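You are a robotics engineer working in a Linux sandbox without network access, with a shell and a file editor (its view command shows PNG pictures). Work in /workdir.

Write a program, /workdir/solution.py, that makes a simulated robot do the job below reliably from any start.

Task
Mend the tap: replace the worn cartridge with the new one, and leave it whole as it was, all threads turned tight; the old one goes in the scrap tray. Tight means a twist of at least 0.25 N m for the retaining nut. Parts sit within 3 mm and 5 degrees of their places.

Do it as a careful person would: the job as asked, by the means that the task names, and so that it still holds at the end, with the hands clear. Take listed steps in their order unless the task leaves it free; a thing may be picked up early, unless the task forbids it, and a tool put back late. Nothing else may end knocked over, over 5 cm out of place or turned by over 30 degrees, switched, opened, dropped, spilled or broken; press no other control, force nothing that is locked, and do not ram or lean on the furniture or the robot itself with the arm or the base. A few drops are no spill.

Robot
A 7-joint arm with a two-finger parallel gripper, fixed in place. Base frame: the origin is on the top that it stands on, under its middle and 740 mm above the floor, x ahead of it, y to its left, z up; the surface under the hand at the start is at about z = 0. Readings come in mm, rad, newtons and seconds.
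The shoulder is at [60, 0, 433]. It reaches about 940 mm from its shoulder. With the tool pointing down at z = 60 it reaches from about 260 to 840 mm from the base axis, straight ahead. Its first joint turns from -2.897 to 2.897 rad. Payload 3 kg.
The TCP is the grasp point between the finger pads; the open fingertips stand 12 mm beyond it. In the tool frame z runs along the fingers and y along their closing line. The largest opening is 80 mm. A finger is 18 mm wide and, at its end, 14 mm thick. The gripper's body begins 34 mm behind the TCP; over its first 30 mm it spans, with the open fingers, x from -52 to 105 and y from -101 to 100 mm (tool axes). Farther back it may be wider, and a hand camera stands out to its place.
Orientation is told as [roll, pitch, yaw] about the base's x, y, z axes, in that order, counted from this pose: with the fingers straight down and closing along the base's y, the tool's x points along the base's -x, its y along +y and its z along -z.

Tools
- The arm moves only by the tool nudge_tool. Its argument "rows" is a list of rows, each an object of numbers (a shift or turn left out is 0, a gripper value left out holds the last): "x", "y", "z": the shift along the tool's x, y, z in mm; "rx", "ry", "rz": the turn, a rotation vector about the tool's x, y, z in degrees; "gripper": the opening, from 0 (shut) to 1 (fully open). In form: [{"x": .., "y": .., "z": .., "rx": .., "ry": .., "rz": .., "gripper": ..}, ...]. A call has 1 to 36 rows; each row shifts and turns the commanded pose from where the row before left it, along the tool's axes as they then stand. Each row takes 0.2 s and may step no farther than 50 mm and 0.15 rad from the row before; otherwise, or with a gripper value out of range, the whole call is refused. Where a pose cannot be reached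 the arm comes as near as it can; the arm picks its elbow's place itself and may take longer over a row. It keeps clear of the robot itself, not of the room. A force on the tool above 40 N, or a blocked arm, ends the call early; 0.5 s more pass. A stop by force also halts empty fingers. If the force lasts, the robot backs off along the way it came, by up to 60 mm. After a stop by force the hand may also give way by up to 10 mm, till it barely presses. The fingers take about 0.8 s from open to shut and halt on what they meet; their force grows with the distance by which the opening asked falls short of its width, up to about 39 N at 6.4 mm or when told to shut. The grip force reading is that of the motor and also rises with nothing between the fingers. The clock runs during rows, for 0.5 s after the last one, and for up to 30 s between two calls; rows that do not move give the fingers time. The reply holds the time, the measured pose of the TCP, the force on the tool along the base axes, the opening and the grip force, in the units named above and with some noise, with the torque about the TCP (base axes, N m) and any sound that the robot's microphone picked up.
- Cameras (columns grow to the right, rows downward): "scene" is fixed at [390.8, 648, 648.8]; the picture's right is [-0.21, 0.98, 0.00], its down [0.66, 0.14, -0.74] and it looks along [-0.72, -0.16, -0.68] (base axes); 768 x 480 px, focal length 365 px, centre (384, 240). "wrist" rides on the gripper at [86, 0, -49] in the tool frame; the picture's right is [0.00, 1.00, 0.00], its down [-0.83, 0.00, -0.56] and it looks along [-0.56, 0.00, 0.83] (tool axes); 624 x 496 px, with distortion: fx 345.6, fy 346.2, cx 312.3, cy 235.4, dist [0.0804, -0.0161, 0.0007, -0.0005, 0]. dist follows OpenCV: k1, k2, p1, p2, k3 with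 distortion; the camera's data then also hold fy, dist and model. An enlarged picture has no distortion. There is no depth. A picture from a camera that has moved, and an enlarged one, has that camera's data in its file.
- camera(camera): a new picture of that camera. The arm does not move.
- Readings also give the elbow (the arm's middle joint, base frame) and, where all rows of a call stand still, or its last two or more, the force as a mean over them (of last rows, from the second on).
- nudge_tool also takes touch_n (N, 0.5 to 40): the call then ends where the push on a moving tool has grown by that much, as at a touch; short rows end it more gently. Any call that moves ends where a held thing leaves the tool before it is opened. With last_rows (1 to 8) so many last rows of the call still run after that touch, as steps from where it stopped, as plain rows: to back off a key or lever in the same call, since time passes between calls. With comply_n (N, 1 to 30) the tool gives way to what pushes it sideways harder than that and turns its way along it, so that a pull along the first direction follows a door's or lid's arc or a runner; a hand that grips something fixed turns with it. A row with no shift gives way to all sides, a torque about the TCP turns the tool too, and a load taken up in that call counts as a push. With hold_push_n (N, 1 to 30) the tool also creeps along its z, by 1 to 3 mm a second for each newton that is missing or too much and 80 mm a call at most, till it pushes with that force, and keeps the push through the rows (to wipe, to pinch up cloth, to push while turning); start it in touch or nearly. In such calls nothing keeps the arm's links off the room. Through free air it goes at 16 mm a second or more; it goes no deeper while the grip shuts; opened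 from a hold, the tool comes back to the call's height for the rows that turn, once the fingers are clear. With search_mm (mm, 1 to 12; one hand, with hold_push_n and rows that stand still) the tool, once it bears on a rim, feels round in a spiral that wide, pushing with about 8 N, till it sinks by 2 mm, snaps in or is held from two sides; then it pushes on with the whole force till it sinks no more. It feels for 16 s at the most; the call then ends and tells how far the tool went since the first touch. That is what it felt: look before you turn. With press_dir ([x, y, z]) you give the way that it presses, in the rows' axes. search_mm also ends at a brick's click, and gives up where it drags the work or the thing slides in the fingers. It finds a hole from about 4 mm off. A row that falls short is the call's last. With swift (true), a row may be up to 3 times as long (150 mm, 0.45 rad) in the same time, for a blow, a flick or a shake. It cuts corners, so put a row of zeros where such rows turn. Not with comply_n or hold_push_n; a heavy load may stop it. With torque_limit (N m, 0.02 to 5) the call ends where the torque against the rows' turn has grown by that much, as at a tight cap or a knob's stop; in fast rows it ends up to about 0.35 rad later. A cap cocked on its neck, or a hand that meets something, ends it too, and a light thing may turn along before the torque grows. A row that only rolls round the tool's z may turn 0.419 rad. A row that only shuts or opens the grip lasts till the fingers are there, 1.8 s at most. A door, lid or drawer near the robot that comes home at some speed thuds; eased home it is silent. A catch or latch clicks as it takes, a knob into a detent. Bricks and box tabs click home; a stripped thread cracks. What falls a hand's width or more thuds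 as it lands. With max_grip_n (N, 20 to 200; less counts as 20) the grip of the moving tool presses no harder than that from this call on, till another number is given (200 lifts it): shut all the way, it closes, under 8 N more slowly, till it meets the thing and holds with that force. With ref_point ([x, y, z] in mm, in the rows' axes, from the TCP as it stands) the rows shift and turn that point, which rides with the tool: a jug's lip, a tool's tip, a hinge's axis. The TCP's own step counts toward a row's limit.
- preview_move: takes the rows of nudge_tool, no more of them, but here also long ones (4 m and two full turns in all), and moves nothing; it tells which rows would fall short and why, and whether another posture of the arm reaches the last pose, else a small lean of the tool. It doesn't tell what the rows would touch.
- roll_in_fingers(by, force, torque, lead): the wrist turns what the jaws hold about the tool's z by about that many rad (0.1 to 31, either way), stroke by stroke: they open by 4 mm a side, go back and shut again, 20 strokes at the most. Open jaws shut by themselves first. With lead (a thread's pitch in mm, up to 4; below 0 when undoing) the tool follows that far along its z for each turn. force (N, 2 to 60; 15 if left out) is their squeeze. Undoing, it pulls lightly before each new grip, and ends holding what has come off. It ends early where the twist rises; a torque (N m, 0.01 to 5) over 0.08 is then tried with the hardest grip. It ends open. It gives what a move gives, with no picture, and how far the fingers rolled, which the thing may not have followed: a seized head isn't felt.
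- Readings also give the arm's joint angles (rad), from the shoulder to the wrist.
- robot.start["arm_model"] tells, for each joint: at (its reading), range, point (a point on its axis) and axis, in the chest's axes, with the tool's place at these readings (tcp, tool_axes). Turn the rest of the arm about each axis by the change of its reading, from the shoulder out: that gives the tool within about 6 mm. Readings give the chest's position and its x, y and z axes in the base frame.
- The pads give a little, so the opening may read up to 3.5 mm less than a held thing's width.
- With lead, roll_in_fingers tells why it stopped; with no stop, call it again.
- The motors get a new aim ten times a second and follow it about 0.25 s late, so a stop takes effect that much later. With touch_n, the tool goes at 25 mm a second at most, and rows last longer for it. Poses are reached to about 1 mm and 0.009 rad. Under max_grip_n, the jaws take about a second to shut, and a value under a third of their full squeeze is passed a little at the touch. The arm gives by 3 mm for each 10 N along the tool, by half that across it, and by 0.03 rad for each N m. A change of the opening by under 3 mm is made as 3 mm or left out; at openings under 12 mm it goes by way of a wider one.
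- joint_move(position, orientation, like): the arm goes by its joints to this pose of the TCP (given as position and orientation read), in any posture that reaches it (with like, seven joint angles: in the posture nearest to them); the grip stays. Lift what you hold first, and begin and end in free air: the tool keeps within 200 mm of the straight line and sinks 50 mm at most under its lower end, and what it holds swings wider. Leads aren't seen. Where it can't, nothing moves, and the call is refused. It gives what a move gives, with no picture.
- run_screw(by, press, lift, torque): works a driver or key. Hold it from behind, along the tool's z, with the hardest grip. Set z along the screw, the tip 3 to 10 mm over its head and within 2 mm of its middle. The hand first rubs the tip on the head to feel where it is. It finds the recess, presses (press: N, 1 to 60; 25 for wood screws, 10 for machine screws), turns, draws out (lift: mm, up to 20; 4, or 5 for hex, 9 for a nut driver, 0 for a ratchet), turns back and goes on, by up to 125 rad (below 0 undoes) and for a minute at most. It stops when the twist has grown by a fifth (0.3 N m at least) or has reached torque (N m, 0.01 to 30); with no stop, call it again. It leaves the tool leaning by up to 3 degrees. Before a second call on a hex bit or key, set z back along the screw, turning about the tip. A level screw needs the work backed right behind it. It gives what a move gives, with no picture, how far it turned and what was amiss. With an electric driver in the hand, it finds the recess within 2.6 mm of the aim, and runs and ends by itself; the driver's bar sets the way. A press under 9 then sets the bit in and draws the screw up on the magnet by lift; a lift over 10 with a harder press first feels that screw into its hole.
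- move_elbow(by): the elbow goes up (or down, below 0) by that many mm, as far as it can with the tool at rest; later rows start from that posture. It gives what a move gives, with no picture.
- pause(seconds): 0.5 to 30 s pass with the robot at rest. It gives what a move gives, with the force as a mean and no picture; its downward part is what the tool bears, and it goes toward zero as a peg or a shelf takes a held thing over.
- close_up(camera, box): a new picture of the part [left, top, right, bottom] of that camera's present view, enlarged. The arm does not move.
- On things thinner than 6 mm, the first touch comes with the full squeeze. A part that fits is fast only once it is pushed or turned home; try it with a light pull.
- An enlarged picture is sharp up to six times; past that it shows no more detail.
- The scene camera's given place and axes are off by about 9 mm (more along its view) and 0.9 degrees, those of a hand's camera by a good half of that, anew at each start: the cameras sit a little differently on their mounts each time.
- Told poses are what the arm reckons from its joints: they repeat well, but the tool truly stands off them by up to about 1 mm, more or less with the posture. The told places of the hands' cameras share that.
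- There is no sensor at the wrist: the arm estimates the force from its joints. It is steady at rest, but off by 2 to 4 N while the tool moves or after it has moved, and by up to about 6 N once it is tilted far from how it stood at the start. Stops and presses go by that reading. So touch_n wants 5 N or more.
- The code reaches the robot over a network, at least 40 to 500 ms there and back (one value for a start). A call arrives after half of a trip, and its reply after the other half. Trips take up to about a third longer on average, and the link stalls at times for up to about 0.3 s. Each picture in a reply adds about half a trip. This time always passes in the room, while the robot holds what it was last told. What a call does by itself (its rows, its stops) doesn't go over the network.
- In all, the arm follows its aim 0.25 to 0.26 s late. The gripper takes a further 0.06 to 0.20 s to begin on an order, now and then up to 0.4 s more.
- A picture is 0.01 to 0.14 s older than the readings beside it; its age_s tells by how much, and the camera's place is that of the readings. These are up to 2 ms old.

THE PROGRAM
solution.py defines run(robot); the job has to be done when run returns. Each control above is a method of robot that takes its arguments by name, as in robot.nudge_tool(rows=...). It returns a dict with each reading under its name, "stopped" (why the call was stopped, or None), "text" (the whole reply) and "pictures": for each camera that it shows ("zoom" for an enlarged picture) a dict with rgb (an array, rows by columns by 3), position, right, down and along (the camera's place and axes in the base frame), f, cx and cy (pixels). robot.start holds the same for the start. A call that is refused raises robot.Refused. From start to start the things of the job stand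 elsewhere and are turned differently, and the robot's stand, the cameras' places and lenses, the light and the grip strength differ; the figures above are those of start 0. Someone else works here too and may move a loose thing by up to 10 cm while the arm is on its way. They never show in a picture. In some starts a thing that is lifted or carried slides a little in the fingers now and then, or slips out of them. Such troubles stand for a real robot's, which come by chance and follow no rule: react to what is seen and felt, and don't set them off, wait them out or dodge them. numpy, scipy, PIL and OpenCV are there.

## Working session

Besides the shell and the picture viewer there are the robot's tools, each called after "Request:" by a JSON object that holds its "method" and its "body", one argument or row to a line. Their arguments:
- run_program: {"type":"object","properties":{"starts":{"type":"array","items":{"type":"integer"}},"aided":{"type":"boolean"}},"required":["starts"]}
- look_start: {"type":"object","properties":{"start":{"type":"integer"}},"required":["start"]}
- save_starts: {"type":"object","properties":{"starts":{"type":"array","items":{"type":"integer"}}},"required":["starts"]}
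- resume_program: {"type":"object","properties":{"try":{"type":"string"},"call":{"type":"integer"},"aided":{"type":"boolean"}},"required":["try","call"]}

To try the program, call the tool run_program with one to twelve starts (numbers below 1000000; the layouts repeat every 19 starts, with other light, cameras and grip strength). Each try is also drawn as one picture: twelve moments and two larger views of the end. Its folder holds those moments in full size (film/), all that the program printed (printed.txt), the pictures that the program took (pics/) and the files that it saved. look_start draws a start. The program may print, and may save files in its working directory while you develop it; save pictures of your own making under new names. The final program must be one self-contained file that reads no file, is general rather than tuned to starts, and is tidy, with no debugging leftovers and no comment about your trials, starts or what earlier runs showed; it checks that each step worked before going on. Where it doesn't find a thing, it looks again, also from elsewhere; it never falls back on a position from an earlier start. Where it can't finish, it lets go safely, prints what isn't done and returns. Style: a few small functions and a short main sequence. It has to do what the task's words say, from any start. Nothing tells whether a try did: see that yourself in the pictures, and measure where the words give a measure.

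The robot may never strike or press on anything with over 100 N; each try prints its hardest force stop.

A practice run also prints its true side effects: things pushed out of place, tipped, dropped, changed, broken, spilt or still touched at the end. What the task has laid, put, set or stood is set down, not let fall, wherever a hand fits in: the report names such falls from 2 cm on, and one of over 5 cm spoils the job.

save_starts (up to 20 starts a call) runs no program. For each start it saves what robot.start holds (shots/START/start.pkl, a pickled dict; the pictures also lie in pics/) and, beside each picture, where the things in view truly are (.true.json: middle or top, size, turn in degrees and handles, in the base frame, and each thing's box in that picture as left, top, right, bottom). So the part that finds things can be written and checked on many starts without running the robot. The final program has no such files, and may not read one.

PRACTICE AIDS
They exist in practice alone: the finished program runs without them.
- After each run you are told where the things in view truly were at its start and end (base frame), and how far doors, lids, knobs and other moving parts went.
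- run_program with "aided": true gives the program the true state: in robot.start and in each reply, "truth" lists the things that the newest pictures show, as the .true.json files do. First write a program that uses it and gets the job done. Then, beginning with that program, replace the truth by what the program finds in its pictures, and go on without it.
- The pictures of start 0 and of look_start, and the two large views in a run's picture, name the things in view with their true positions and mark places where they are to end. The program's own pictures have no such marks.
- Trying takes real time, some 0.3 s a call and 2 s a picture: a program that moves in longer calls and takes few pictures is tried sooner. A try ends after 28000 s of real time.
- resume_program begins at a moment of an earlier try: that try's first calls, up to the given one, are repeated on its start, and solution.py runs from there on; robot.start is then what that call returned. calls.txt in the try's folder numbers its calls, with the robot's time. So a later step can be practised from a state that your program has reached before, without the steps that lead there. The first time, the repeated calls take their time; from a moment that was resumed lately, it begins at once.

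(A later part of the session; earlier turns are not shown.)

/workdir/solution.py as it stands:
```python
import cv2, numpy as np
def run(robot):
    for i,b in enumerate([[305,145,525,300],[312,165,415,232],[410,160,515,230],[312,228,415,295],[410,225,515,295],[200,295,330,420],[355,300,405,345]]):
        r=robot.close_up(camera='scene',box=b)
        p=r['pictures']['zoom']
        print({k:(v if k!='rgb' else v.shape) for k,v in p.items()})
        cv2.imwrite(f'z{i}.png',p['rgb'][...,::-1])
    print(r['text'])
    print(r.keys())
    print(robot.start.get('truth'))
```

View /workdir/tmp/a.png

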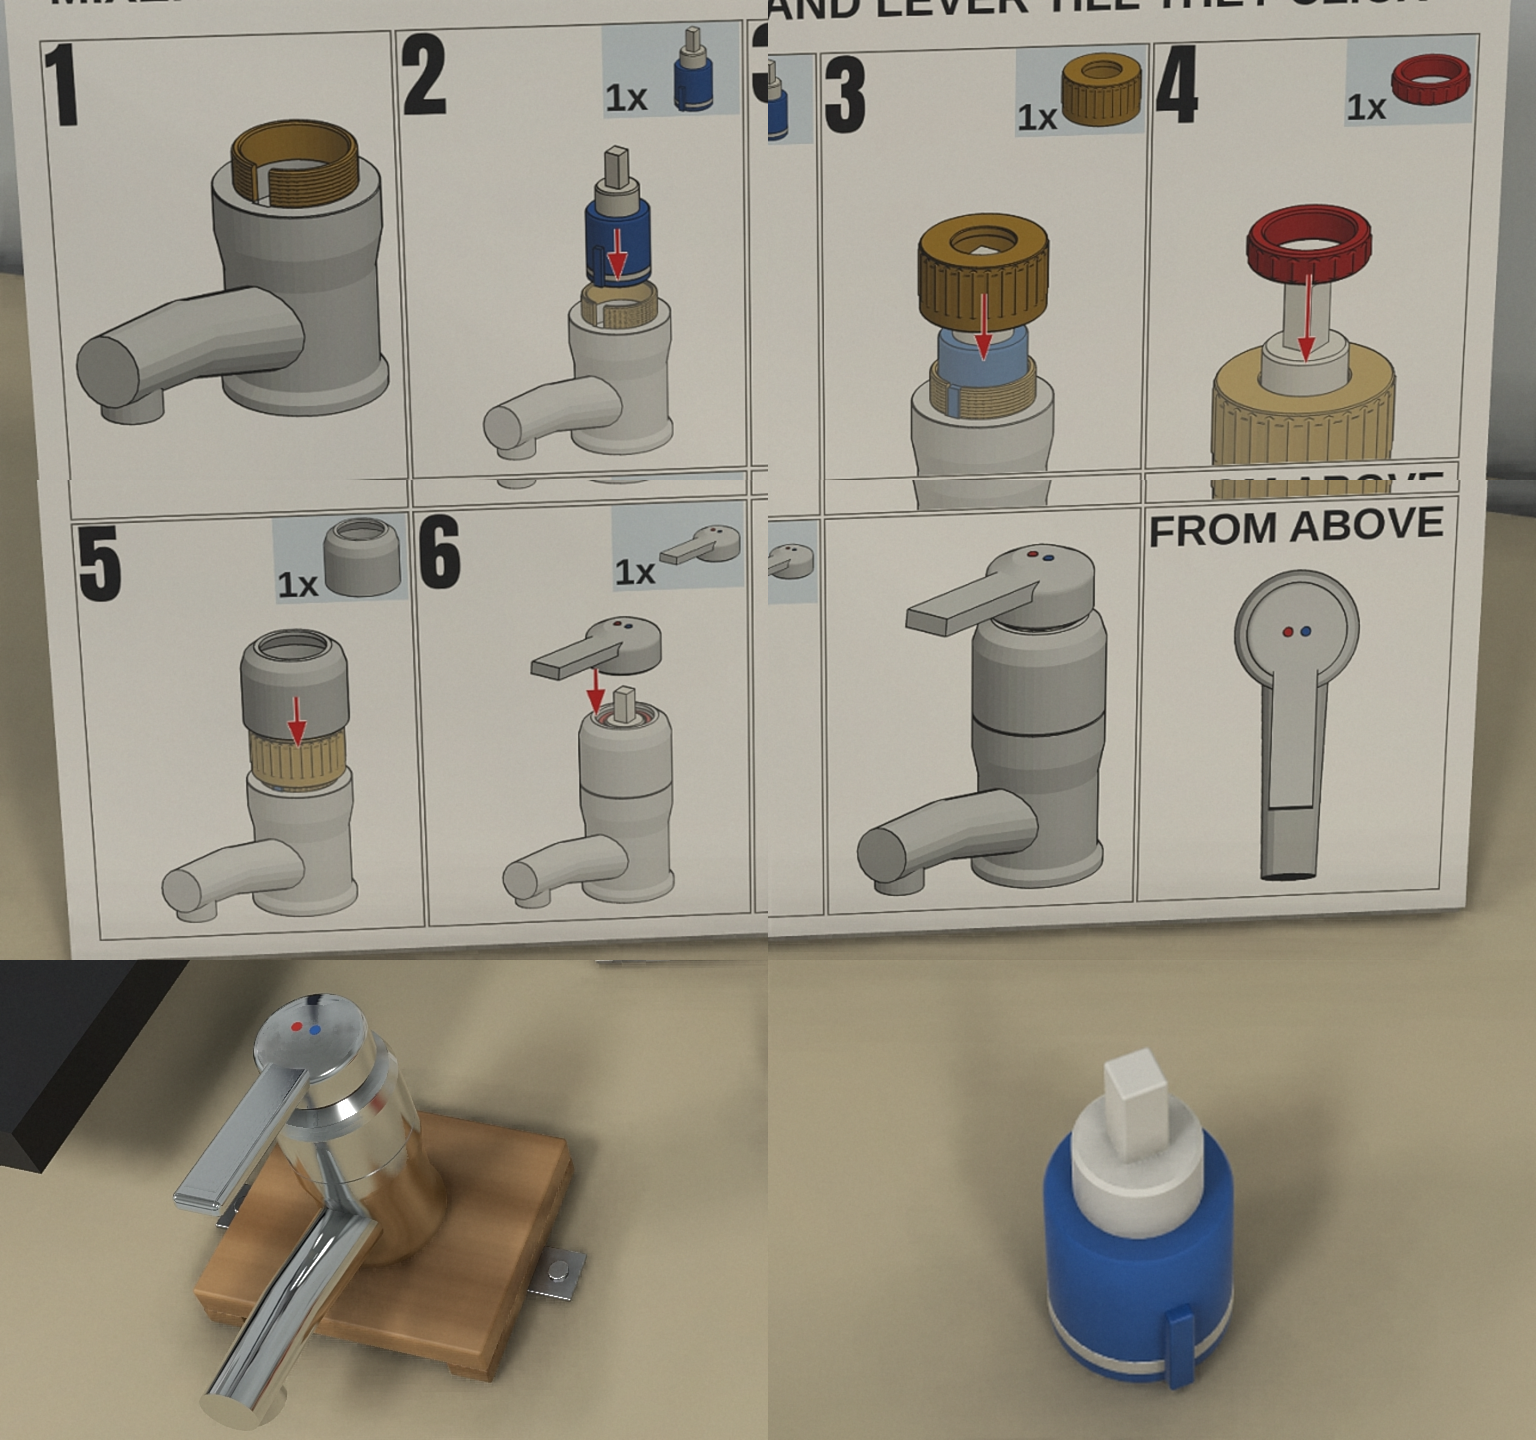

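```bash
cd /workdir; cat > lib0.py <<'E'
import cv2, numpy as np, pickle, time
from scipy.spatial.transform import Rotation as Rot
np.set_printoptions(precision=2,suppress=True,linewidth=160)
DOWN=np.diag([-1.,1,-1])
def Rz(deg): return Rot.from_euler('z',deg,degrees=True).as_matrix()
def tool_R(yaw,pitch=0): return Rz(yaw)@DOWN@Rot.from_euler('y',pitch,degrees=True).as_matrix()
class Arm:
    def __init__(s,robot):
        s.robot=robot; s.truth={}; s.n=0; s.take(robot.start)
    def take(s,r):
        if 'position' in r:
            s.r=r; s.p=np.array(r['position'],float); s.R=Rot.from_euler('xyz',r['orientation']).as_matrix()@DOWN
        for t in r.get('truth',[]) or []:
            if 'centre' in t: s.truth[t['name']]=t
            else: s.truth[t['name']+' top']=t
        return r
    def show(s,tag=''):
        r=s.r
        extra={k:v for k,v in r.items() if k not in('text','time_s','position','orientation','ft_force','torque','finger_gap','gripper_force','joint angles','elbow','chest position','chest axes','pictures','truth','stopped','arm_model')}
        print(tag,'t',r['time_s'],'p',r['position'],'o',np.degrees(r['orientation']),'F',r['ft_force'],'T',r['torque'],'gap',r['finger_gap'],r['gripper_force'],'stop',r['stopped'],extra or '')
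    def rows(s,p,R,step=45,turn=8,p0=None,R0=None):
        p0=s.p if p0 is None else p0; R0=s.R if R0 is None else R0
        d=np.asarray(p,float)-p0; rv=Rot.from_matrix(R0.T@R).as_rotvec()
        n=max(1,int(np.ceil(max(np.linalg.norm(d)/step,np.degrees(np.linalg.norm(rv))/turn))))
        out=[]
        for i in range(n):
            Ri=R0@Rot.from_rotvec(rv*i/n).as_matrix()
            v=Ri.T@d/n; w=np.degrees(rv)/n
            out.append(dict(zip(['x','y','z','rx','ry','rz'],map(float,[*v,*w]))))
        return out
    def go(s,p,R=None,step=45,turn=8,still=0,**kw):
        R=s.R if R is None else R
        rows=s.rows(p,R,step,turn)+[{'x':0.}]*still
        while rows:
            r=s.take(s.robot.nudge_tool(rows=rows[:36],**kw)); rows=rows[36:]
            if r['stopped']: break
        return r
    def grip(s,mm,still=2,**kw):
        return s.take(s.robot.nudge_tool(rows=[{'gripper':float(mm/80)}]+[{'x':0.}]*still,**kw))
    def zoom(s,pt,half,name=None,cam='wrist'):
        if cam=='wrist':
            c=s.R.T@(np.asarray(pt,float)-s.p)-[86,0,-49]
            v=np.array([c[1],c@[-.826,0,-.564],c@[-.564,0,.826]]); f=345.6; W,H=624,496; cx,cy=312,240
        else:
            P=s.robot.start['pictures']['scene'] if 'scene' in s.robot.start.get('pictures',{}) else s.robot.camera(camera='scene')['pictures']['scene']
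            c=np.asarray(pt,float)-P['position']; v=np.array([c@P['right'],c@P['down'],c@P['along']]); f=P['f']; W,H=768,480; cx,cy=384,240
        u=cx+f*v[0]/v[2]; w=cy+f*v[1]/v[2]; h=f*half/v[2]
        box=[max(0,u-h*W/H),max(0,w-h),min(W,u+h*W/H),min(H,w+h)]
        r=s.take(s.robot.close_up(camera=cam,box=[int(b) for b in box])); P=r['pictures']['zoom']
        if name:
            cv2.imwrite(name+'.png',P['rgb'][...,::-1]); pickle.dump(dict(P,tcp=s.p,R=s.R,truth=r.get('truth')),open(name+'.pkl','wb'))
        return P
E
cat > exp.py <<'E'
def run(robot):
    a=Arm(robot)
    c=np.array(a.truth['cover dome']['centre']); sp=a.truth['cover dome']['yaw']-90
    t=time.time()
    r=a.go([c[0],c[1],330],tool_R(sp+90)); a.show('go'); print(r['text'],r.keys(),list(r['pictures']),time.time()-t)
    t=time.time()
    r=a.go([c[0],c[1],250],tool_R(sp+90)); a.show('go'); print(time.time()-t)
    for i in range(3):
        a.take(robot.nudge_tool(rows=[{'x':0}])); a.show('still')
    a.take(robot.pause(seconds=0.5)); a.show('pause'); print(a.r['text'])
    for i in range(4):
        a.take(robot.nudge_tool(rows=[{'x':0.3}])); a.show('x.3')
    for i in range(4):
        a.take(robot.nudge_tool(rows=[{'rz':0.3}])); a.show('rz.3')
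    for k,y in enumerate([0,90,180]):
        a.go([c[0],c[1],250],tool_R(sp+y)); a.show('go')
        a.go([c[0],c[1],250],tool_R(sp+y)); a.show('go')
        a.zoom([c[0],c[1],160],70,f'v{k}')
    r=robot.camera(camera='wrist'); print(r['text'],r.keys())
    print(robot.preview_move(rows=[{'rz':-100}])['text'])
E
cat lib0.py exp.py > solution.py
```

```text
(no output)
```

Request:
{"method": "run_program", "body": {
  "starts": [0],
  "aided": true
}}

```text
start 0: the program ran to its end; ended at 30 s after 25 calls; force stops 0; side effects: none; picture: runs/003_start0/film.png
truly, at the start (base frame, mm): new cartridge middle [-4.0, 545.0, 37.0], turned 126.0 degrees; cover dome middle [114.0, 360.0, 126.0], turned 90.0 degrees; mixer lever middle [144.0, 360.0, 167.0], turned 90.0 degrees; scrap tray top [80.0, 736.0, 4.0], turned -31.0 degrees; tap leaflet middle [-213.0, 575.0, 133.0], turned 105.0 degrees
truly, at the end (base frame, mm): new cartridge middle [-4.0, 545.0, 37.0], turned 126.0 degrees; cover dome middle [114.0, 360.0, 126.0], turned 90.0 degrees; mixer lever middle [144.0, 360.0, 167.0], turned 90.0 degrees; scrap tray top [80.0, 736.0, 4.0], turned -31.0 degrees; tap leaflet middle [-213.0, 575.0, 133.0], turned 105.0 degrees; scrap tray middle [80.0, 736.0, 14.0], turned -31.0 degrees
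89]}
x.3 t 10.1 p [113.9, 360.0, 250.2] o [-0.29  0.23 89.61] F [0.9, 0.2, 0.5] T [-0.09, 0.1, -0.21] gap 80.0 0.0 stop None {"joints allow a turn about the tool's z of": [2.269, -4.189]}
x.3 t 11.0 p [114.2, 359.1, 250.0] o [-0.29  0.23 89.61] F [1.4, 0.1, -0.1] T [-0.1, 0.14, -0.23] gap 80.0 0.1 stop None {"joints allow a turn about the tool's z of": [2.269, -4.189]}
x.3 t 12.0 p [114.2, 359.1, 250.0] o [-0.29  0.23 89.61] F [1.4, 0.0, 0.0] T [-0.09, 0.13, -0.22] gap 80.0 0.0 stop None {"joints allow a turn about the tool's z of": [2.269, -4.189]}
rz.3 t 12.9 p [114.2, 359.1, 250.0] o [-0.29  0.23 89.61] F [1.3, -0.1, -0.1] T [-0.08, 0.13, -0.22] gap 80.0 0.2 stop None {"joints allow a turn about the tool's z of": [2.094, -4.189]}
rz.3 t 13.8 p [114.2, 359.1, 250.0] o [-0.29  0.23 89.09] F [1.4, -0.1, -0.5] T [-0.06, 0.14, -0.21] gap 80.0 0.1 stop None {"joints allow a turn about the tool's z of": [2.094, -4.189]}
rz.3 t 14.8 p [114.2, 359.1, 249.9] o [-0.29  0.23 89.09] F [1.5, 0.1, -0.4] T [-0.08, 0.16, -0.2] gap 80.0 0.1 stop None {"joints allow a turn about the tool's z of": [2.094, -4.189]}
rz.3 t 15.7 p [114.2, 359.2, 249.9] o [-0.29  0.17 88.58] F [1.6, 0.6, 0.3] T [-0.09, 0.17, -0.22] gap 80.0 0.0 stop None {"joints allow a turn about the tool's z of": [2.094, -4.189]}
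go t 18.8 p [113.8, 359.6, 249.7] o [-0.11 -0.17 -0.17] F [1.1, 1.5, -0.5] T [-0.17, 0.02, -0.12] gap 80.0 0.1 stop None {"joints allow a turn about the tool's z of": [0.698, -5.76]}
go t 19.8 p [114.6, 360.0, 250.6] o [-0.11 -0.17  0.11] F [0.6, 1.6, -1.0] T [-0.18, -0.02, -0.14] gap 80.0 0.0 stop None {"joints allow a turn about the tool's z of": [0.698, -5.76]}
go t 23.2 p [114.4, 360.0, 250.0] o [ 0.4  -0.29 90.41] F [-0.2, 2.1, 0.4] T [-0.12, -0.02, -0.32] gap 80.0 0.1 stop None {"joints allow a turn about the tool's z of": [2.269, -4.189]}
go t 24.1 p [114.6, 360.2, 249.9] o [-0.29  0.11 89.61] F [0.3, 1.8, 0.9] T [-0.12, -0.01, -0.28] gap 80.0 0.2 stop None {"joints allow a turn about the tool's z of": [2.269, -4.189]}
go t 27.6 p [113.4, 359.7, 249.9] o [ -0.17   0.   179.91] F [1.7, -0.2, -0.5] T [0.05, 0.05, -0.18] gap 80.0 0.0 stop None {"joints allow a turn about the tool's z of": [3.84, -2.618]}
go t 28.6 p [114.3, 360.7, 250.3] o [   0.     -0.29 -179.79] F [0.2, 0.4, -0.2] T [0.01, -0.02, -0.13] gap 80.0 0.1 stop None {"joints allow a turn about the tool's z of": [3.84, -2.618]}
taken dict_keys(['stopped', 'text', 'taken', 'truth', 'pictures'])
every row is in reach
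```

```bash
cd /workdir/runs/003_start0; head -45 printed.txt | cut -c1-260; ls pics | head -20; cat calls.txt | cut -c1-150 | head -8; python3 -c "
import cv2,numpy as np
z=[cv2.imread(f'v{i}.png') for i in range(3)]
print(z[0].shape)
cv2.imwrite('/workdir/tmp/a.png',np.hstack(z))
"
```

```text
go t 3.0 p [114.1, 359.9, 330.9] o [ 0.29 -0.17 90.3 ] F [0.6, 0.1, -1.3] T [0.13, 0.06, -0.14] gap 80.0 0.1 stop None {"joints allow a turn about the tool's z of": [2.618, -4.189]}
time_s: 3.0
position: [114.1, 359.9, 330.9]
orientation: [0.005, -0.003, 1.576]
ft_force: [0.6, 0.1, -1.3]
torque: [0.13, 0.06, -0.14]
finger_gap: 80.0
gripper_force: 0.1
joint angles: [1.789, -0.443, -0.396, 2.779, -0.227, 0.787, 0.012]
elbow: [105.1, -58.2, 750.9]
joints allow a turn about the tool's z of: [2.618, -4.189]
chest position: [0.0, 0.1, 433.0]
chest axes: [[1.0, 0.0, 0.0], [0.0, 1.0, 0.0], [0.0, 0.0, 1.0]] dict_keys(['stopped', 'text', 'time_s', 'position', 'orientation', 'ft_force', 'torque', 'finger_gap', 'gripper_force', 'joint angles', 'elbow', "joints allow a turn about the tool's z of", 'chest
go t 4.2 p [114.0, 360.2, 250.4] o [-0.29  0.29 89.78] F [0.9, 0.3, 0.4] T [-0.1, 0.06, -0.25] gap 80.0 0.0 stop None {"joints allow a turn about the tool's z of": [2.269, -4.189]}
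1.1931138038635254
still t 5.1 p [113.9, 360.0, 250.2] o [-0.29  0.23 89.61] F [1.0, 0.1, 0.5] T [-0.07, 0.1, -0.22] gap 80.0 0.1 stop None {'mean force': [0.95, 0.22, 0.49], "joints allow a turn about the tool's z of": [2.269, -4.189]}
still t 6.1 p [113.9, 360.0, 250.2] o [-0.29  0.23 89.61] F [0.9, 0.2, 0.4] T [-0.08, 0.08, -0.21] gap 80.0 0.1 stop None {'mean force': [0.92, 0.22, 0.49], "joints allow a turn about the tool's z of": [2.269, -4.189]}
still t 7.0 p [113.9, 360.0, 250.2] o [-0.29  0.23 89.61] F [0.9, 0.2, 0.4] T [-0.08, 0.08, -0.22] gap 80.0 0.0 stop None {'mean force': [0.89, 0.24, 0.5], "joints allow a turn about the tool's z of": [2.269, -4.189]}
pause t 8.2 p [113.9, 360.0, 250.2] o [-0.29  0.23 89.61] F [1.0, 0.3, 0.4] T [-0.09, 0.1, -0.22] gap 80.0 0.0 stop None {'mean force': [0.91, 0.24, 0.48]}
time_s: 8.2
position: [113.9, 360.0, 250.2]
orientation: [-0.005, 0.004, 1.564]
ft_force: [1.0, 0.3, 0.4]
mean force: [0.91, 0.24, 0.48]
torque: [-0.09, 0.1, -0.22]
finger_gap: 80.0
gripper_force: 0.0
joint angles: [1.803, -0.194, -0.417, 2.834, -0.176, 0.494, -0.016]
elbow: [90.1, 19.9, 758.1]
chest position: [0.0, 0.1, 433.0]
chest axes: [[1.0, 0.0, 0.0], [0.0, 1.0, 0.0], [0.0, 0.0, 1.0]]
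x.3 t 9.2 p [113.9, 360.0, 250.2] o [-0.29  0.23 89.61] F [0.9, 0.3, 0.5] T [-0.1, 0.09, -0.21] gap 80.0 0.1 stop None {"joints allow a turn about the tool's z of": [2.269, -4.189]}
x.3 t 10.1 p [113.9, 360.0, 250.2] o [-0.29  0.23 89.61] F [0.9, 0.2, 0.5] T [-0.09, 0.1, -0.21] gap 80.0 0.0 stop None {"joints allow a turn about the tool's z of": [2.269, -4.189]}
x.3 t 11.0 p [114.2, 359.1, 250.0] o [-0.29  0.23 89.61] F [1.4, 0.1, -0.1] T [-0.1, 0.14, -0.23] gap 80.0 0.1 stop None {"joints allow a turn about the tool's z of": [2.269, -4.189]}
x.3 t 12.0 p [114.2, 359.1, 250.0] o [-0.29  0.23 89.61] F [1.4, 0.0, 0.0] T [-0.09, 0.13, -0.22] gap 80.0 0.0 stop None {"joints allow a turn about the tool's z of": [2.269, -4.189]}
rz.3 t 12.9 p [114.2, 359.1, 250.0] o [-0.29  0.23 89.61] F [1.3, -0.1, -0.1] T [-0.08, 0.13, -0.22] gap 80.0 0.2 stop None {"joints allow a turn about the tool's z of": [2.094, -4.189]}
rz.3 t 13.8 p [114.2, 359.1, 250.0] o [-0.29  0.23 89.09] F [1.4, -0.1, -0.5] T [-0.06, 0.14, -0.21] gap 80.0 0.1 stop None {"joints allow a turn about the tool's z of": [2.094, -4.189]}
rz.3 t 14.8 p [114.2, 359.1, 249.9] o [-0.29  0.23 89.09] F [1.5, 0.1, -0.4] T [-0.08, 0.16, -0.2] gap 80.0 0.1 stop None {"joints allow a turn about the tool's z of": [2.094, -4.189]}
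rz.3 t 15.7 p [114.2, 359.2, 249.9] o [-0.29  0.17 88.58] F [1.6, 0.6, 0.3] T [-0.09, 0.17, -0.22] gap 80.0 0.0 stop None {"joints allow a turn about the tool's z of": [2.094, -4.189]}
go t 18.8 p [113.8, 359.6, 249.7] o [-0.11 -0.17 -0.17] F [1.1, 1.5, -0.5] T [-0.17, 0.02, -0.12] gap 80.0 0.1 stop None {"joints allow a turn about the tool's z of": [0.698, -5.76]}
go t 19.8 p [114.6, 360.0, 250.6] o [-0.11 -0.17  0.11] F [0.6, 1.6, -1.0] T [-0.18, -0.02, -0.14] gap 80.0 0.0 stop None {"joints allow a turn about the tool's z of": [0.698, -5.76]}
go t 23.2 p [114.4, 360.0, 250.0] o [ 0.4  -0.29 90.41] F [-0.2, 2.1, 0.4] T [-0.12, -0.02, -0.32] gap 80.0 0.1 stop None {"joints allow a turn about the tool's z of": [2.269, -4.189]}
go t 24.1 p [114.6, 360.2, 249.9] o [-0.29  0.11 89.61] F [0.3, 1.8, 0.9] T [-0.12, -0.01, -0.28] gap 80.0 0.2 stop None {"joints allow a turn about the tool's z of": [2.269, -4.189]}
go t 27.6 p [113.4, 359.7, 249.9] o [ -0.17   0.   179.91] F [1.7, -0.2, -0.5] T [0.05, 0.05, -0.18] gap 80.0 0.0 stop None {"joints allow a turn about the tool's z of": [3.84, -2.618]}
go t 28.6 p [114.3, 360.7, 250.3] o [   0.     -0.29 -179.79] F [0.2, 0.4, -0.2] T [0.01, -0.02, -0.13] gap 80.0 0.1 stop None {"joints allow a turn about the tool's z of": [3.84, -2.618]}
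000_scene.json
000_scene.png
000_wrist.json
000_wrist.png
020_zoom.json
020_zoom.png
024_zoom.json
024_zoom.png
027_zoom.json
027_zoom.png
028_wrist.json
028_wrist.png
1 3.0 s nudge_tool
2 4.2 s nudge_tool
3 5.1 s nudge_tool
4 6.1 s nudge_tool
5 7.0 s nudge_tool
6 8.2 s pause
7 9.2 s nudge_tool
8 10.1 s nudge_tool
(497, 624, 3)
```

View /workdir/tmp/a.png

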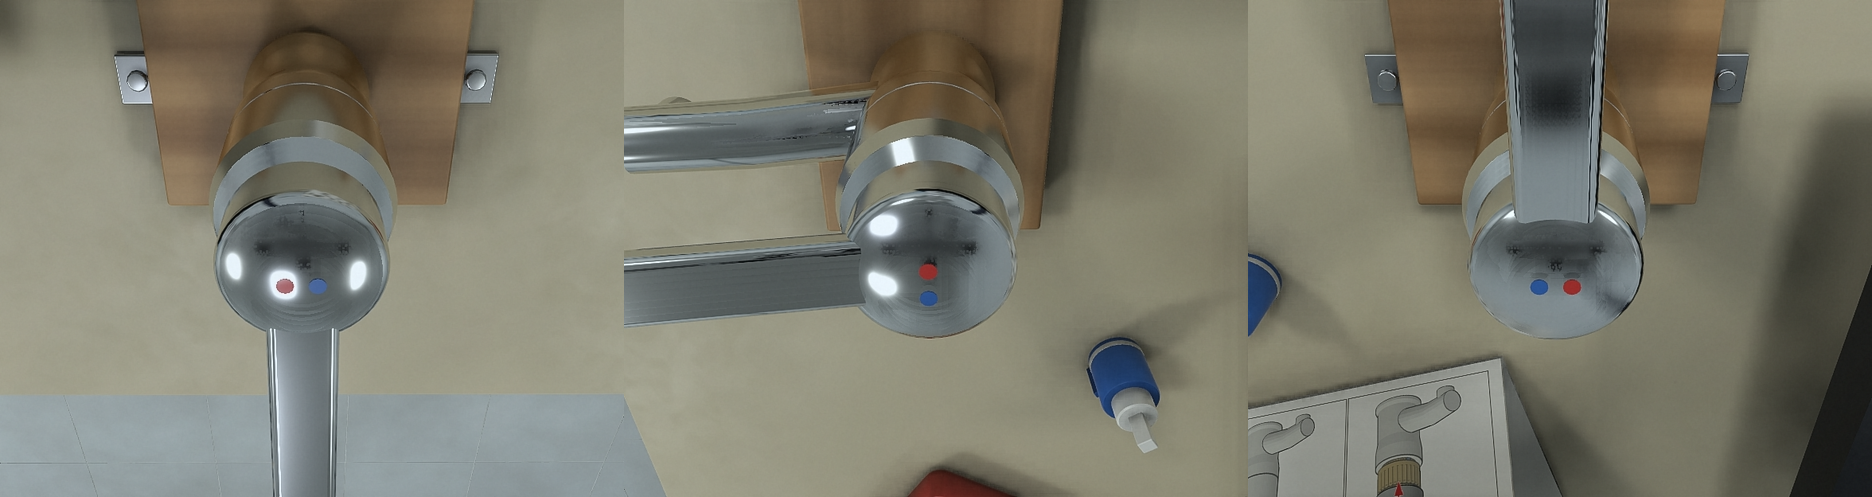

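```bash
cd /workdir; python3 - <<'E'
s=open('lib0.py').read()
s=s.replace("s.n=0; s.take(robot.start)","s.n=0; s.take(robot.start); s.sync()\n    def sync(s): s.cp=s.p.copy(); s.cR=s.R.copy()")
s=s.replace("p0=s.p if p0 is None else p0; R0=s.R if R0 is None else R0","p0=s.cp if p0 is None else p0; R0=s.cR if R0 is None else R0")
s=s.replace("R=s.R if R is None else R\n","R=s.cR if R is None else R\n")
s=s.replace("""            if r['stopped']: break
        return r""","""            if r['stopped']: break
        if r['stopped']: s.sync()
        else: s.cp=np.array(p,float); s.cR=R
        return r
    def dz(s,d,**kw): return s.go(s.cp+[0,0,d],**kw)""")
s=s.replace("'stopped','arm_model')","'stopped','arm_model',\"joints allow a turn about the tool's z of\")")
s=s.replace("'p',r['position'],","'p',r['position'],'e',s.p-s.cp,")
open('lib0.py','w').write(s)
E
cat > exp.py <<'E'
def look(a,pt,half,name,z=None):
    a.zoom(pt,half,name)
    for k,t in a.truth.items():
        if 'centre' in t and 'leaf' not in k and 'tray' not in k: print('    ',k,t['centre'],t['size'],t['yaw'],t['tilt'],t['foot_top_z'])
def run(robot):
    a=Arm(robot)
    x,y=114,360
    R=tool_R(0)
    a.go([x,y,330],R); a.go([x,y,200]); a.grip(62); a.go([x,y,165],step=10); a.show('at')
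    a.grip(0); a.show('shut')
    for i in range(8):
        a.dz(2); a.show('pull')
    a.dz(30,step=10); a.show('up'); look(a,a.p,60,'v0')
    a.go([x,y,250]); a.go([190,500,250]); a.go([190,500,25]); a.show()
    a.go([190,500,5],touch_n=5); a.show('touch')
    a.grip(65); a.show('open'); a.dz(50); a.show('up'); look(a,[190,500,20],70,'v1')
    a.dz(200);a.go([x,y,220]); look(a,[x,y,150],45,'v2')
    a.grip(80); a.go([x,y,128],step=15); a.show('at')
    a.grip(0); a.show('shut')
    for i in range(8):
        a.dz(2); a.show('pull')
    a.dz(60,step=10); a.show('up'); look(a,a.p,60,'v3')
    a.go([x,y,250]); a.go([100,500,250]); a.go([100,500,35]); a.show()
    a.go([100,500,5],touch_n=5); a.show('touch')
    a.grip(80); a.show('open'); a.dz(70); a.show('up'); look(a,[100,500,20],70,'v4')
    a.dz(150);a.go([x,y,200]); look(a,[x,y,140],45,'v5')
E
cat lib0.py exp.py > solution.py
cat > mont.py <<'E'
import sys,cv2,numpy as np,glob
d=sys.argv[1]; d=glob.glob(f'/workdir/runs/{d}*')[0]
names=sys.argv[3:]; cols=int(sys.argv[2])
z=[cv2.resize(cv2.imread(f'{d}/{n}.png'),(560,446),interpolation=cv2.INTER_AREA) for n in names]
for im,n in zip(z,names): cv2.putText(im,n,(4,18),0,.6,(0,255,255),2)
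while len(z)%cols: z.append(z[0]*0)
cv2.imwrite('/workdir/tmp/a.png',np.vstack([np.hstack(z[i:i+cols]) for i in range(0,len(z),cols)]))
E
```

```text
(no output)
```

Request:
{"method": "run_program", "body": {
  "starts": [0],
  "aided": true
}}

```text
start 0: the program ran to its end; ended at 58 s after 48 calls; force stops 0; side effects: none; picture: runs/004_start0/film.png
truly, at the start (base frame, mm): new cartridge middle [-4.0, 545.0, 37.0], turned 126.0 degrees; cover dome middle [114.0, 360.0, 126.0], turned 90.0 degrees; mixer lever middle [144.0, 360.0, 167.0], turned 90.0 degrees; scrap tray top [80.0, 736.0, 4.0], turned -31.0 degrees; tap leaflet middle [-213.0, 575.0, 133.0], turned 105.0 degrees
truly, at the end (base frame, mm): new cartridge middle [-4.0, 545.0, 37.0], turned 126.0 degrees; limiter ring middle [114.0, 360.0, 140.0], turned 90.0 degrees; retaining nut middle [114.0, 360.0, 122.0], turned 90.0 degrees; cover dome middle [100.0, 501.0, 22.0], turned 90.0 degrees; mixer lever middle [219.0, 501.0, 15.0], turned 90.0 degrees; worn cartridge middle [115.0, 360.0, 129.0], turned 90.0 degrees; scrap tray top [80.0, 736.0, 4.0], turned -31.0 degrees; tap leaflet middle [-213.0, 575.0, 133.0], turned 105.0 degrees; scrap tray middle [80.0, 736.0, 14.0], turned -31.0 degrees
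  0.11 0.  ] F [0.5, -1.4, -0.3] T [0.21, -0.1, -0.07] gap 55.5 39.0 stop None 
up t 45.5 p [114.6, 359.2, 204.2] e [ 0.6 -0.8  0.2] o [0.   0.11 0.  ] F [-0.6, -1.2, -0.7] T [0.14, -0.13, -0.19] gap 55.5 38.7 stop None 
     new cartridge [-4.0, 545.0, 37.0] [35.0, 38.0, 74.0] 126.0 0 [0.0, 74.0]
     cover dome [114.0, 360.0, 199.0] [56.0, 56.0, 44.0] 90.0 0 [177.0, 222.0]
     mixer lever [219.0, 501.0, 15.0] [45.0, 105.0, 31.0] 90.0 0 [0.0, 31.0]
     limiter ring [114.0, 360.0, 140.0] [33.0, 33.0, 9.0] 90.0 0 [136.0, 145.0]
     retaining nut [114.0, 360.0, 122.0] [50.0, 50.0, 28.0] 90.0 0 [108.0, 136.0]
     worn cartridge [115.0, 360.0, 129.0] [35.0, 38.0, 74.0] 90.0 0 [92.0, 166.0]
 t 50.2 p [101.0, 500.2, 35.4] e [1.  0.2 0.4] o [0. 0. 0.] F [1.6, 0.4, -1.7] T [-0.01, 0.13, -0.1] gap 55.5 39.3 stop None 
touch t 51.6 p [101.0, 500.8, 27.4] e [0. 0. 0.] o [0. 0. 0.] F [0.5, -0.6, 0.4] T [0.29, -0.12, -0.14] gap 55.5 38.3 stop stopped in row 1: the force on the tool changed by as much as was asked; the commanded pose now lies on the row's line, as far along as the tool got {'stopped in row 1': "the force on the tool changed by as much as was asked; the commanded pose now lies on the row's line, as far along as the tool got"}
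open t 53.4 p [101.0, 500.8, 27.4] e [0. 0. 0.] o [0. 0. 0.] F [0.3, -0.6, -0.5] T [0.22, -0.18, -0.14] gap 80.0 0.0 stop None {'mean force': [0.39, -0.67, -0.43]}
up t 54.5 p [100.2, 499.9, 97.4] e [-0.8 -0.9  0. ] o [0.   0.11 0.  ] F [0.1, -0.4, 0.7] T [0.04, 0.08, -0.24] gap 80.0 0.1 stop None 
     new cartridge [-4.0, 545.0, 37.0] [35.0, 38.0, 74.0] 126.0 0 [0.0, 74.0]
     cover dome [100.0, 501.0, 22.0] [56.0, 56.0, 44.0] 90.0 0 [0.0, 45.0]
     mixer lever [219.0, 501.0, 15.0] [45.0, 105.0, 31.0] 90.0 0 [0.0, 31.0]
     limiter ring [114.0, 360.0, 140.0] [33.0, 33.0, 9.0] 90.0 0 [136.0, 145.0]
     retaining nut [114.0, 360.0, 122.0] [50.0, 50.0, 28.0] 90.0 0 [108.0, 136.0]
     worn cartridge [115.0, 360.0, 129.0] [35.0, 38.0, 74.0] 90.0 0 [92.0, 166.0]
     new cartridge [-4.0, 545.0, 37.0] [35.0, 38.0, 74.0] 126.0 0 [0.0, 74.0]
     cover dome [100.0, 501.0, 22.0] [56.0, 56.0, 44.0] 90.0 0 [0.0, 45.0]
     mixer lever [219.0, 501.0, 15.0] [45.0, 105.0, 31.0] 90.0 0 [0.0, 31.0]
     limiter ring [114.0, 360.0, 140.0] [33.0, 33.0, 9.0] 90.0 0 [136.0, 145.0]
     retaining nut [114.0, 360.0, 122.0] [50.0, 50.0, 28.0] 90.0 0 [108.0, 136.0]
     worn cartridge [115.0, 360.0, 129.0] [35.0, 38.0, 74.0] 90.0 0 [92.0, 166.0]
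```

```bash
cd /workdir; grep -v '^     ' runs/004_start0/printed.txt | cut -c1-170 | head -30; python3 mont.py 004 3 v0 v1 v2 v3 v4 v5
```

```text
at t 6.8 p [114.7, 360.4, 165.8] e [0.7 0.4 0.8] o [0. 0. 0.] F [0.7, -0.2, -0.3] T [0.16, 0.09, -0.13] gap 62.0 0.1 stop None 
shut t 8.5 p [114.1, 359.7, 164.6] e [ 0.1 -0.3 -0.4] o [-0.29  0.06  0.  ] F [0.1, -3.0, -0.3] T [0.09, 0.01, -0.2] gap 44.5 39.0 stop None {'mean force': [0.38, -2.08, 
pull t 9.4 p [114.3, 359.8, 166.5] e [ 0.3 -0.2 -0.5] o [-0.29  0.    0.  ] F [1.6, -1.2, -3.9] T [-0.1, 0.03, -0.29] gap 44.5 39.1 stop None 
pull t 10.4 p [114.1, 359.6, 168.4] e [ 0.1 -0.4 -0.6] o [-0.29  0.    0.  ] F [0.9, -1.7, -4.1] T [-0.04, 0.04, -0.3] gap 44.5 39.4 stop None 
pull t 11.3 p [113.9, 359.7, 170.2] e [-0.1 -0.3 -0.8] o [-0.29  0.    0.  ] F [2.1, -1.4, -3.9] T [-0.15, 0.06, -0.36] gap 44.5 38.9 stop None 
pull t 12.2 p [114.0, 359.9, 172.2] e [ 0.  -0.1 -0.8] o [-0.29  0.    0.  ] F [3.5, -2.3, -2.9] T [-0.13, 0.2, -0.33] gap 44.5 39.0 stop None 
pull t 13.1 p [114.2, 359.8, 174.1] e [ 0.2 -0.2 -0.9] o [-0.29  0.    0.  ] F [4.3, -1.7, -3.3] T [-0.13, 0.24, -0.31] gap 44.5 39.2 stop None 
pull t 14.2 p [114.3, 359.9, 175.8] e [ 0.3 -0.1 -1.2] o [-0.4   0.    0.11] F [4.1, -1.6, -3.6] T [-0.08, 0.14, -0.31] gap 44.5 38.8 stop None 
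pull t 15.2 p [113.7, 360.8, 179.0] e [-0.3  0.8  0. ] o [-0.23  0.    0.11] F [1.1, 1.0, -1.8] T [-0.08, 0.08, -0.29] gap 44.5 39.6 stop None 
pull t 16.1 p [114.0, 360.6, 180.9] e [ 0.   0.6 -0.1] o [-0.23  0.    0.  ] F [1.3, 2.0, -2.0] T [-0.13, 0.1, -0.2] gap 44.5 39.1 stop None 
up t 17.4 p [114.1, 360.3, 211.3] e [0.1 0.3 0.3] o [-0.23  0.11  0.  ] F [0.2, 0.3, -2.2] T [-0.14, 0.08, -0.27] gap 44.5 39.5 stop None 
 t 22.1 p [189.8, 500.3, 25.4] e [-0.2  0.3  0.4] o [-0.11 -0.11  0.11] F [-0.4, -0.6, -0.7] T [0.1, -0.13, -0.23] gap 44.5 38.7 stop None 
touch t 23.7 p [189.8, 500.3, 13.6] e [0. 0. 0.] o [-0.11 -0.11  0.11] F [-0.2, 1.6, 0.0] T [-0.1, -0.04, -0.25] gap 44.5 39.2 stop stopped in row 1: the force on the too
open t 25.2 p [189.8, 500.3, 13.5] e [ 0.   0.  -0.1] o [-0.11 -0.11  0.11] F [0.1, 2.0, 0.1] T [-0.11, -0.05, -0.26] gap 64.6 0.1 stop None {'mean force': [-0.05, 1.96, 
up t 26.3 p [190.3, 499.9, 64.0] e [ 0.5 -0.4  0.4] o [ 0.   -0.11  0.06] F [0.2, -0.2, 0.9] T [0.05, 0.02, -0.21] gap 64.6 0.1 stop None 
at t 34.2 p [114.7, 360.4, 131.7] e [0.7 0.4 3.7] o [ 0.11 -0.11  0.11] F [-1.8, 1.9, 5.7] T [-0.01, -0.14, -0.18] gap 79.6 0.2 stop None 
shut t 35.9 p [114.7, 360.4, 131.7] e [0.7 0.4 3.7] o [0.23 0.   0.  ] F [-0.5, -1.0, 9.9] T [-0.02, 0.0, -0.09] gap 55.5 39.1 stop None {'mean force': [-0.76, -0.02, 9.9
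pull t 36.9 p [114.7, 360.3, 131.8] e [0.7 0.3 1.8] o [0.11 0.   0.  ] F [-0.3, 0.7, 3.8] T [-0.03, 0.02, -0.13] gap 55.5 38.9 stop None 
pull t 37.8 p [115.0, 359.5, 131.8] e [ 1.  -0.5 -0.2] o [-0.11 -0.11  0.  ] F [1.2, 0.5, -4.4] T [-0.04, -0.01, -0.21] gap 55.5 38.4 stop None {'heard': 'snap'}
pull t 38.8 p [115.0, 359.5, 131.8] e [ 1.  -0.5 -2.2] o [-0.11 -0.11  0.  ] F [1.5, 2.5, -12.0] T [-0.05, -0.03, -0.21] gap 55.5 39.3 stop None 
pull t 39.9 p [114.8, 359.9, 137.1] e [ 0.8 -0.1  1.1] o [0.11 0.11 0.  ] F [0.9, 0.9, -1.8] T [0.08, 0.0, -0.19] gap 55.5 38.7 stop None {'heard': 'pop'}
pull t 40.8 p [114.7, 359.9, 138.2] e [ 0.7 -0.1  0.2] o [0.   0.11 0.  ] F [0.6, 0.3, -1.9] T [0.09, -0.06, -0.13] gap 55.5 38.8 stop None 
pull t 41.7 p [114.7, 360.2, 140.1] e [0.7 0.2 0.1] o [0.   0.11 0.  ] F [0.4, -1.0, -1.8] T [0.29, -0.06, -0.09] gap 55.5 39.0 stop None 
pull t 42.6 p [114.7, 360.0, 142.2] e [0.7 0.  0.2] o [0.   0.11 0.  ] F [0.0, -1.1, -1.8] T [0.23, -0.13, -0.07] gap 55.5 39.0 stop None 
pull t 43.6 p [114.8, 360.1, 144.3] e [0.8 0.1 0.3] o [0.   0.11 0.  ] F [0.5, -1.4, -0.3] T [0.21, -0.1, -0.07] gap 55.5 39.0 stop None 
up t 45.5 p [114.6, 359.2, 204.2] e [ 0.6 -0.8  0.2] o [0.   0.11 0.  ] F [-0.6, -1.2, -0.7] T [0.14, -0.13, -0.19] gap 55.5 38.7 stop None 
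 t 50.2 p [101.0, 500.2, 35.4] e [1.  0.2 0.4] o [0. 0. 0.] F [1.6, 0.4, -1.7] T [-0.01, 0.13, -0.1] gap 55.5 39.3 stop None 
touch t 51.6 p [101.0, 500.8, 27.4] e [0. 0. 0.] o [0. 0. 0.] F [0.5, -0.6, 0.4] T [0.29, -0.12, -0.14] gap 55.5 38.3 stop stopped in row 1: the force on the tool changed
open t 53.4 p [101.0, 500.8, 27.4] e [0. 0. 0.] o [0. 0. 0.] F [0.3, -0.6, -0.5] T [0.22, -0.18, -0.14] gap 80.0 0.0 stop None {'mean force': [0.39, -0.67, -0.43]}
up t 54.5 p [100.2, 499.9, 97.4] e [-0.8 -0.9  0. ] o [0.   0.11 0.  ] F [0.1, -0.4, 0.7] T [0.04, 0.08, -0.24] gap 80.0 0.1 stop None 
```

View /workdir/tmp/a.png

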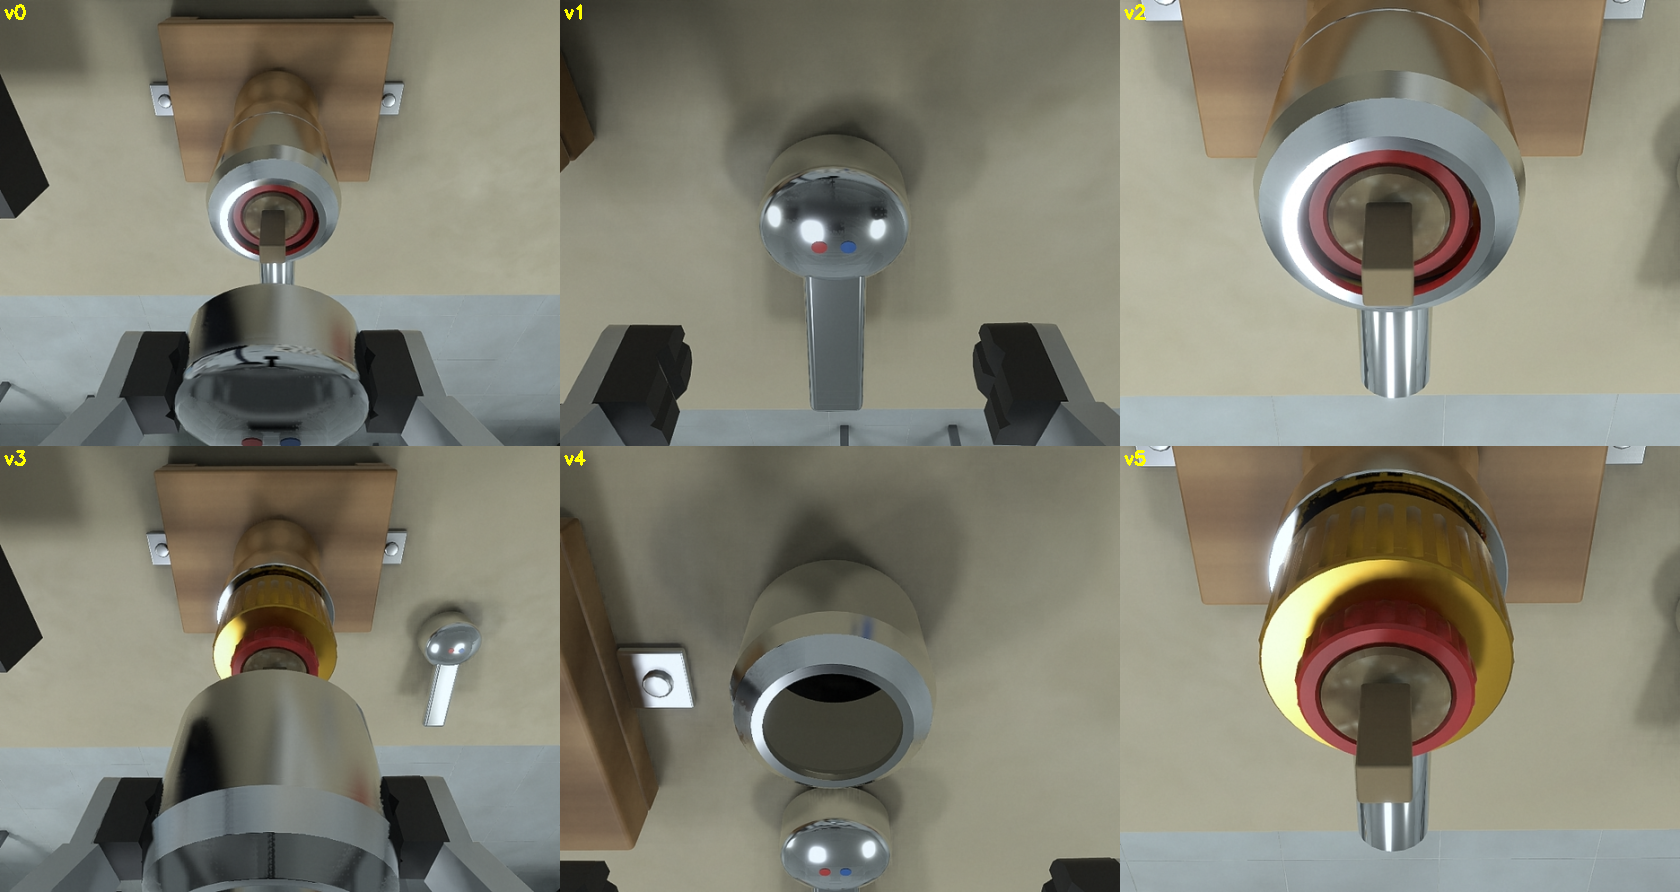

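```bash
cd /workdir; python3 - <<'E'
s=open('lib0.py').read()
s=s.replace("if k not in('text'","if not k.startswith('stopped') and k not in('mean force','text'")
s=s.replace("'stop',r['stopped']","'stop',(r['stopped'] or '')[:70]")
s+='''
def tr(a,*keys):
    for k,t in a.truth.items():
        if 'centre' in t and any(q in k for q in keys): print('    ',k,t['centre'],t['size'],t['yaw'],t['tilt'],t['foot_top_z'])
'''
open('lib0.py','w').write(s)
E
cat > exp.py <<'E'
def run(robot):
    a=Arm(robot)
    x,y=114,360
    R=tool_R(0)
    a.grip(50); a.go([x,y,150],R,step=15); a.show('at')
    a.grip(0); a.show('shut')
    for i in range(5):
        a.dz(2); a.show('pull')
    a.dz(40,step=10); a.show('up'); a.zoom(a.p,40,'v0'); tr(a,'ring')
    a.go([x,y,250]); a.go([150,580,250]); a.go([150,580,25]); a.show()
    a.go([150,580,5],touch_n=5); a.show('touch')
    a.grip(50); a.show('open'); a.dz(60); a.zoom([150,580,5],40,'v1'); tr(a,'ring')
    a.dz(150); a.go([x,y,200]); a.zoom([x,y,140],45,'v2')
    a.grip(64); a.go([x,y,135],step=15); a.show('at')
    for i in range(3):
        r=a.take(robot.roll_in_fingers(by=-3.14,force=40,lead=-1.5)); a.show('roll'); print(r['text'].split('\n')[-3:]); a.zoom(a.p,50,f'n{i}'); tr(a,'nut')
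E
cat lib0.py exp.py > solution.py; tail -3 runs/004_start0/calls.txt
```

```text
46 56.3 s nudge_tool
47 58.0 s nudge_tool
48 58.2 s close_up
```

Request:
{"method": "resume_program", "body": {
  "try": "004_start0",
  "call": 47,
  "aided": true
}}

```text
start 0: the program ran to its end; ended at 145 s after 28 calls; force stops 0; side effects: none; picture: runs/005_start0/film.png
truly, at the start (base frame, mm): new cartridge middle [-4.0, 545.0, 37.0], turned 126.0 degrees; cover dome middle [114.0, 360.0, 126.0], turned 90.0 degrees; mixer lever middle [144.0, 360.0, 167.0], turned 90.0 degrees; scrap tray top [80.0, 736.0, 4.0], turned -31.0 degrees; tap leaflet middle [-213.0, 575.0, 133.0], turned 105.0 degrees
truly, at the end (base frame, mm): new cartridge middle [-4.0, 545.0, 37.0], turned 126.0 degrees; limiter ring middle [150.0, 581.0, 5.0], turned 90.0 degrees; retaining nut middle [114.0, 360.0, 124.0], turned -90.0 degrees; cover dome middle [100.0, 501.0, 22.0], turned 90.0 degrees; mixer lever middle [219.0, 501.0, 15.0], turned 90.0 degrees; worn cartridge middle [115.0, 360.0, 129.0], turned 90.0 degrees; scrap tray top [80.0, 736.0, 4.0], turned -31.0 degrees; tap leaflet middle [-213.0, 575.0, 133.0], turned 105.0 degrees; scrap tray middle [80.0, 736.0, 14.0], turned -31.0 degrees
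[0.1, 0.4, 0.4] T [0.08, -0.07, -0.24] gap 32.0 38.7 stop  
pull t 65.6 p [114.3, 359.4, 156.1] e [ 0.3 -0.6  0.1] o [ 0.    0.11 -0.11] F [-0.2, -0.5, -0.1] T [0.11, -0.07, -0.3] gap 32.0 39.4 stop  
pull t 66.5 p [113.9, 359.7, 158.2] e [-0.1 -0.3  0.2] o [0.   0.11 0.  ] F [-0.1, 0.6, 0.6] T [0.03, -0.03, -0.34] gap 32.0 38.4 stop  
pull t 67.4 p [113.9, 359.7, 160.0] e [-0.1 -0.3  0. ] o [0.   0.11 0.  ] F [0.8, 0.9, -0.2] T [0.0, 0.06, -0.32] gap 32.0 38.5 stop  
up t 69.0 p [114.4, 359.8, 199.6] e [ 0.4 -0.2 -0.4] o [0.   0.11 0.  ] F [0.5, 1.3, -0.5] T [0.04, -0.04, -0.24] gap 32.0 38.7 stop  
     limiter ring [114.0, 361.0, 190.0] [33.0, 33.0, 9.0] 90.0 0 [185.0, 195.0]
 t 73.9 p [150.6, 580.0, 24.8] e [ 0.6  0.  -0.2] o [-0.23 -0.11 -0.11] F [0.7, -0.3, 1.2] T [0.03, 0.11, -0.28] gap 32.0 38.9 stop  
touch t 75.5 p [150.1, 580.2, 14.1] e [0. 0. 0.] o [-0.23 -0.11 -0.11] F [-0.4, 0.1, 0.7] T [0.1, -0.1, -0.17] gap 32.0 38.8 stop stopped in row 1: the force on the tool changed by as much as was aske 
open t 77.2 p [150.2, 580.2, 14.1] e [0.1 0.  0. ] o [-0.23 -0.23 -0.11] F [-0.1, 0.1, 0.3] T [0.09, -0.09, -0.18] gap 50.0 0.1 stop  
     limiter ring [150.0, 581.0, 5.0] [33.0, 33.0, 9.0] 90.0 0 [0.0, 9.0]
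at t 85.9 p [115.3, 359.3, 134.7] e [ 1.3 -0.7 -0.3] o [-0.29 -0.11 -0.11] F [-0.9, 2.4, 1.2] T [-0.18, -0.07, -0.16] gap 64.0 0.0 stop  
roll t 97.3 p [112.6, 359.5, 135.2] e [-1.4 -0.5  0.2] o [   0.69    0.23 -179.97] F [0.6, 0.1, 0.6] T [0.24, 0.14, -0.31] gap 74.1 0.0 stop  {'fingers rolled': -3.142, 'strokes': 2}
['chest axes: [[1.0, 0.0, 0.0], [0.0, 1.0, 0.0], [0.0, 0.0, 1.0]]', 'fingers rolled: -3.142', 'strokes: 2']
     retaining nut [114.0, 360.0, 123.0] [50.0, 50.0, 28.0] -90.0 0 [109.0, 137.0]
roll t 120.8 p [114.3, 359.2, 135.8] e [ 0.3 -0.8  0.8] o [   0.8     0.17 -179.79] F [-0.9, 0.8, 0.4] T [-0.08, -0.26, -0.18] gap 74.1 0.0 stop  {'fingers rolled': -3.142, 'strokes': 3}
['chest axes: [[1.0, 0.0, 0.0], [0.0, 1.0, 0.0], [0.0, 0.0, 1.0]]', 'fingers rolled: -3.142', 'strokes: 3']
     retaining nut [114.0, 360.0, 123.0] [50.0, 50.0, 28.0] 90.0 0 [109.0, 137.0]
roll t 144.3 p [114.0, 359.3, 136.6] e [ 0.  -0.7  1.6] o [   1.15    0.11 -179.56] F [-1.9, 1.5, 0.0] T [-0.08, -0.11, -0.29] gap 74.1 0.1 stop  {'fingers rolled': -3.142, 'strokes': 3}
['chest axes: [[1.0, 0.0, 0.0], [0.0, 1.0, 0.0], [0.0, 0.0, 1.0]]', 'fingers rolled: -3.142', 'strokes: 3']
     retaining nut [114.0, 360.0, 124.0] [50.0, 50.0, 28.0] -90.0 0 [110.0, 138.0]
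```

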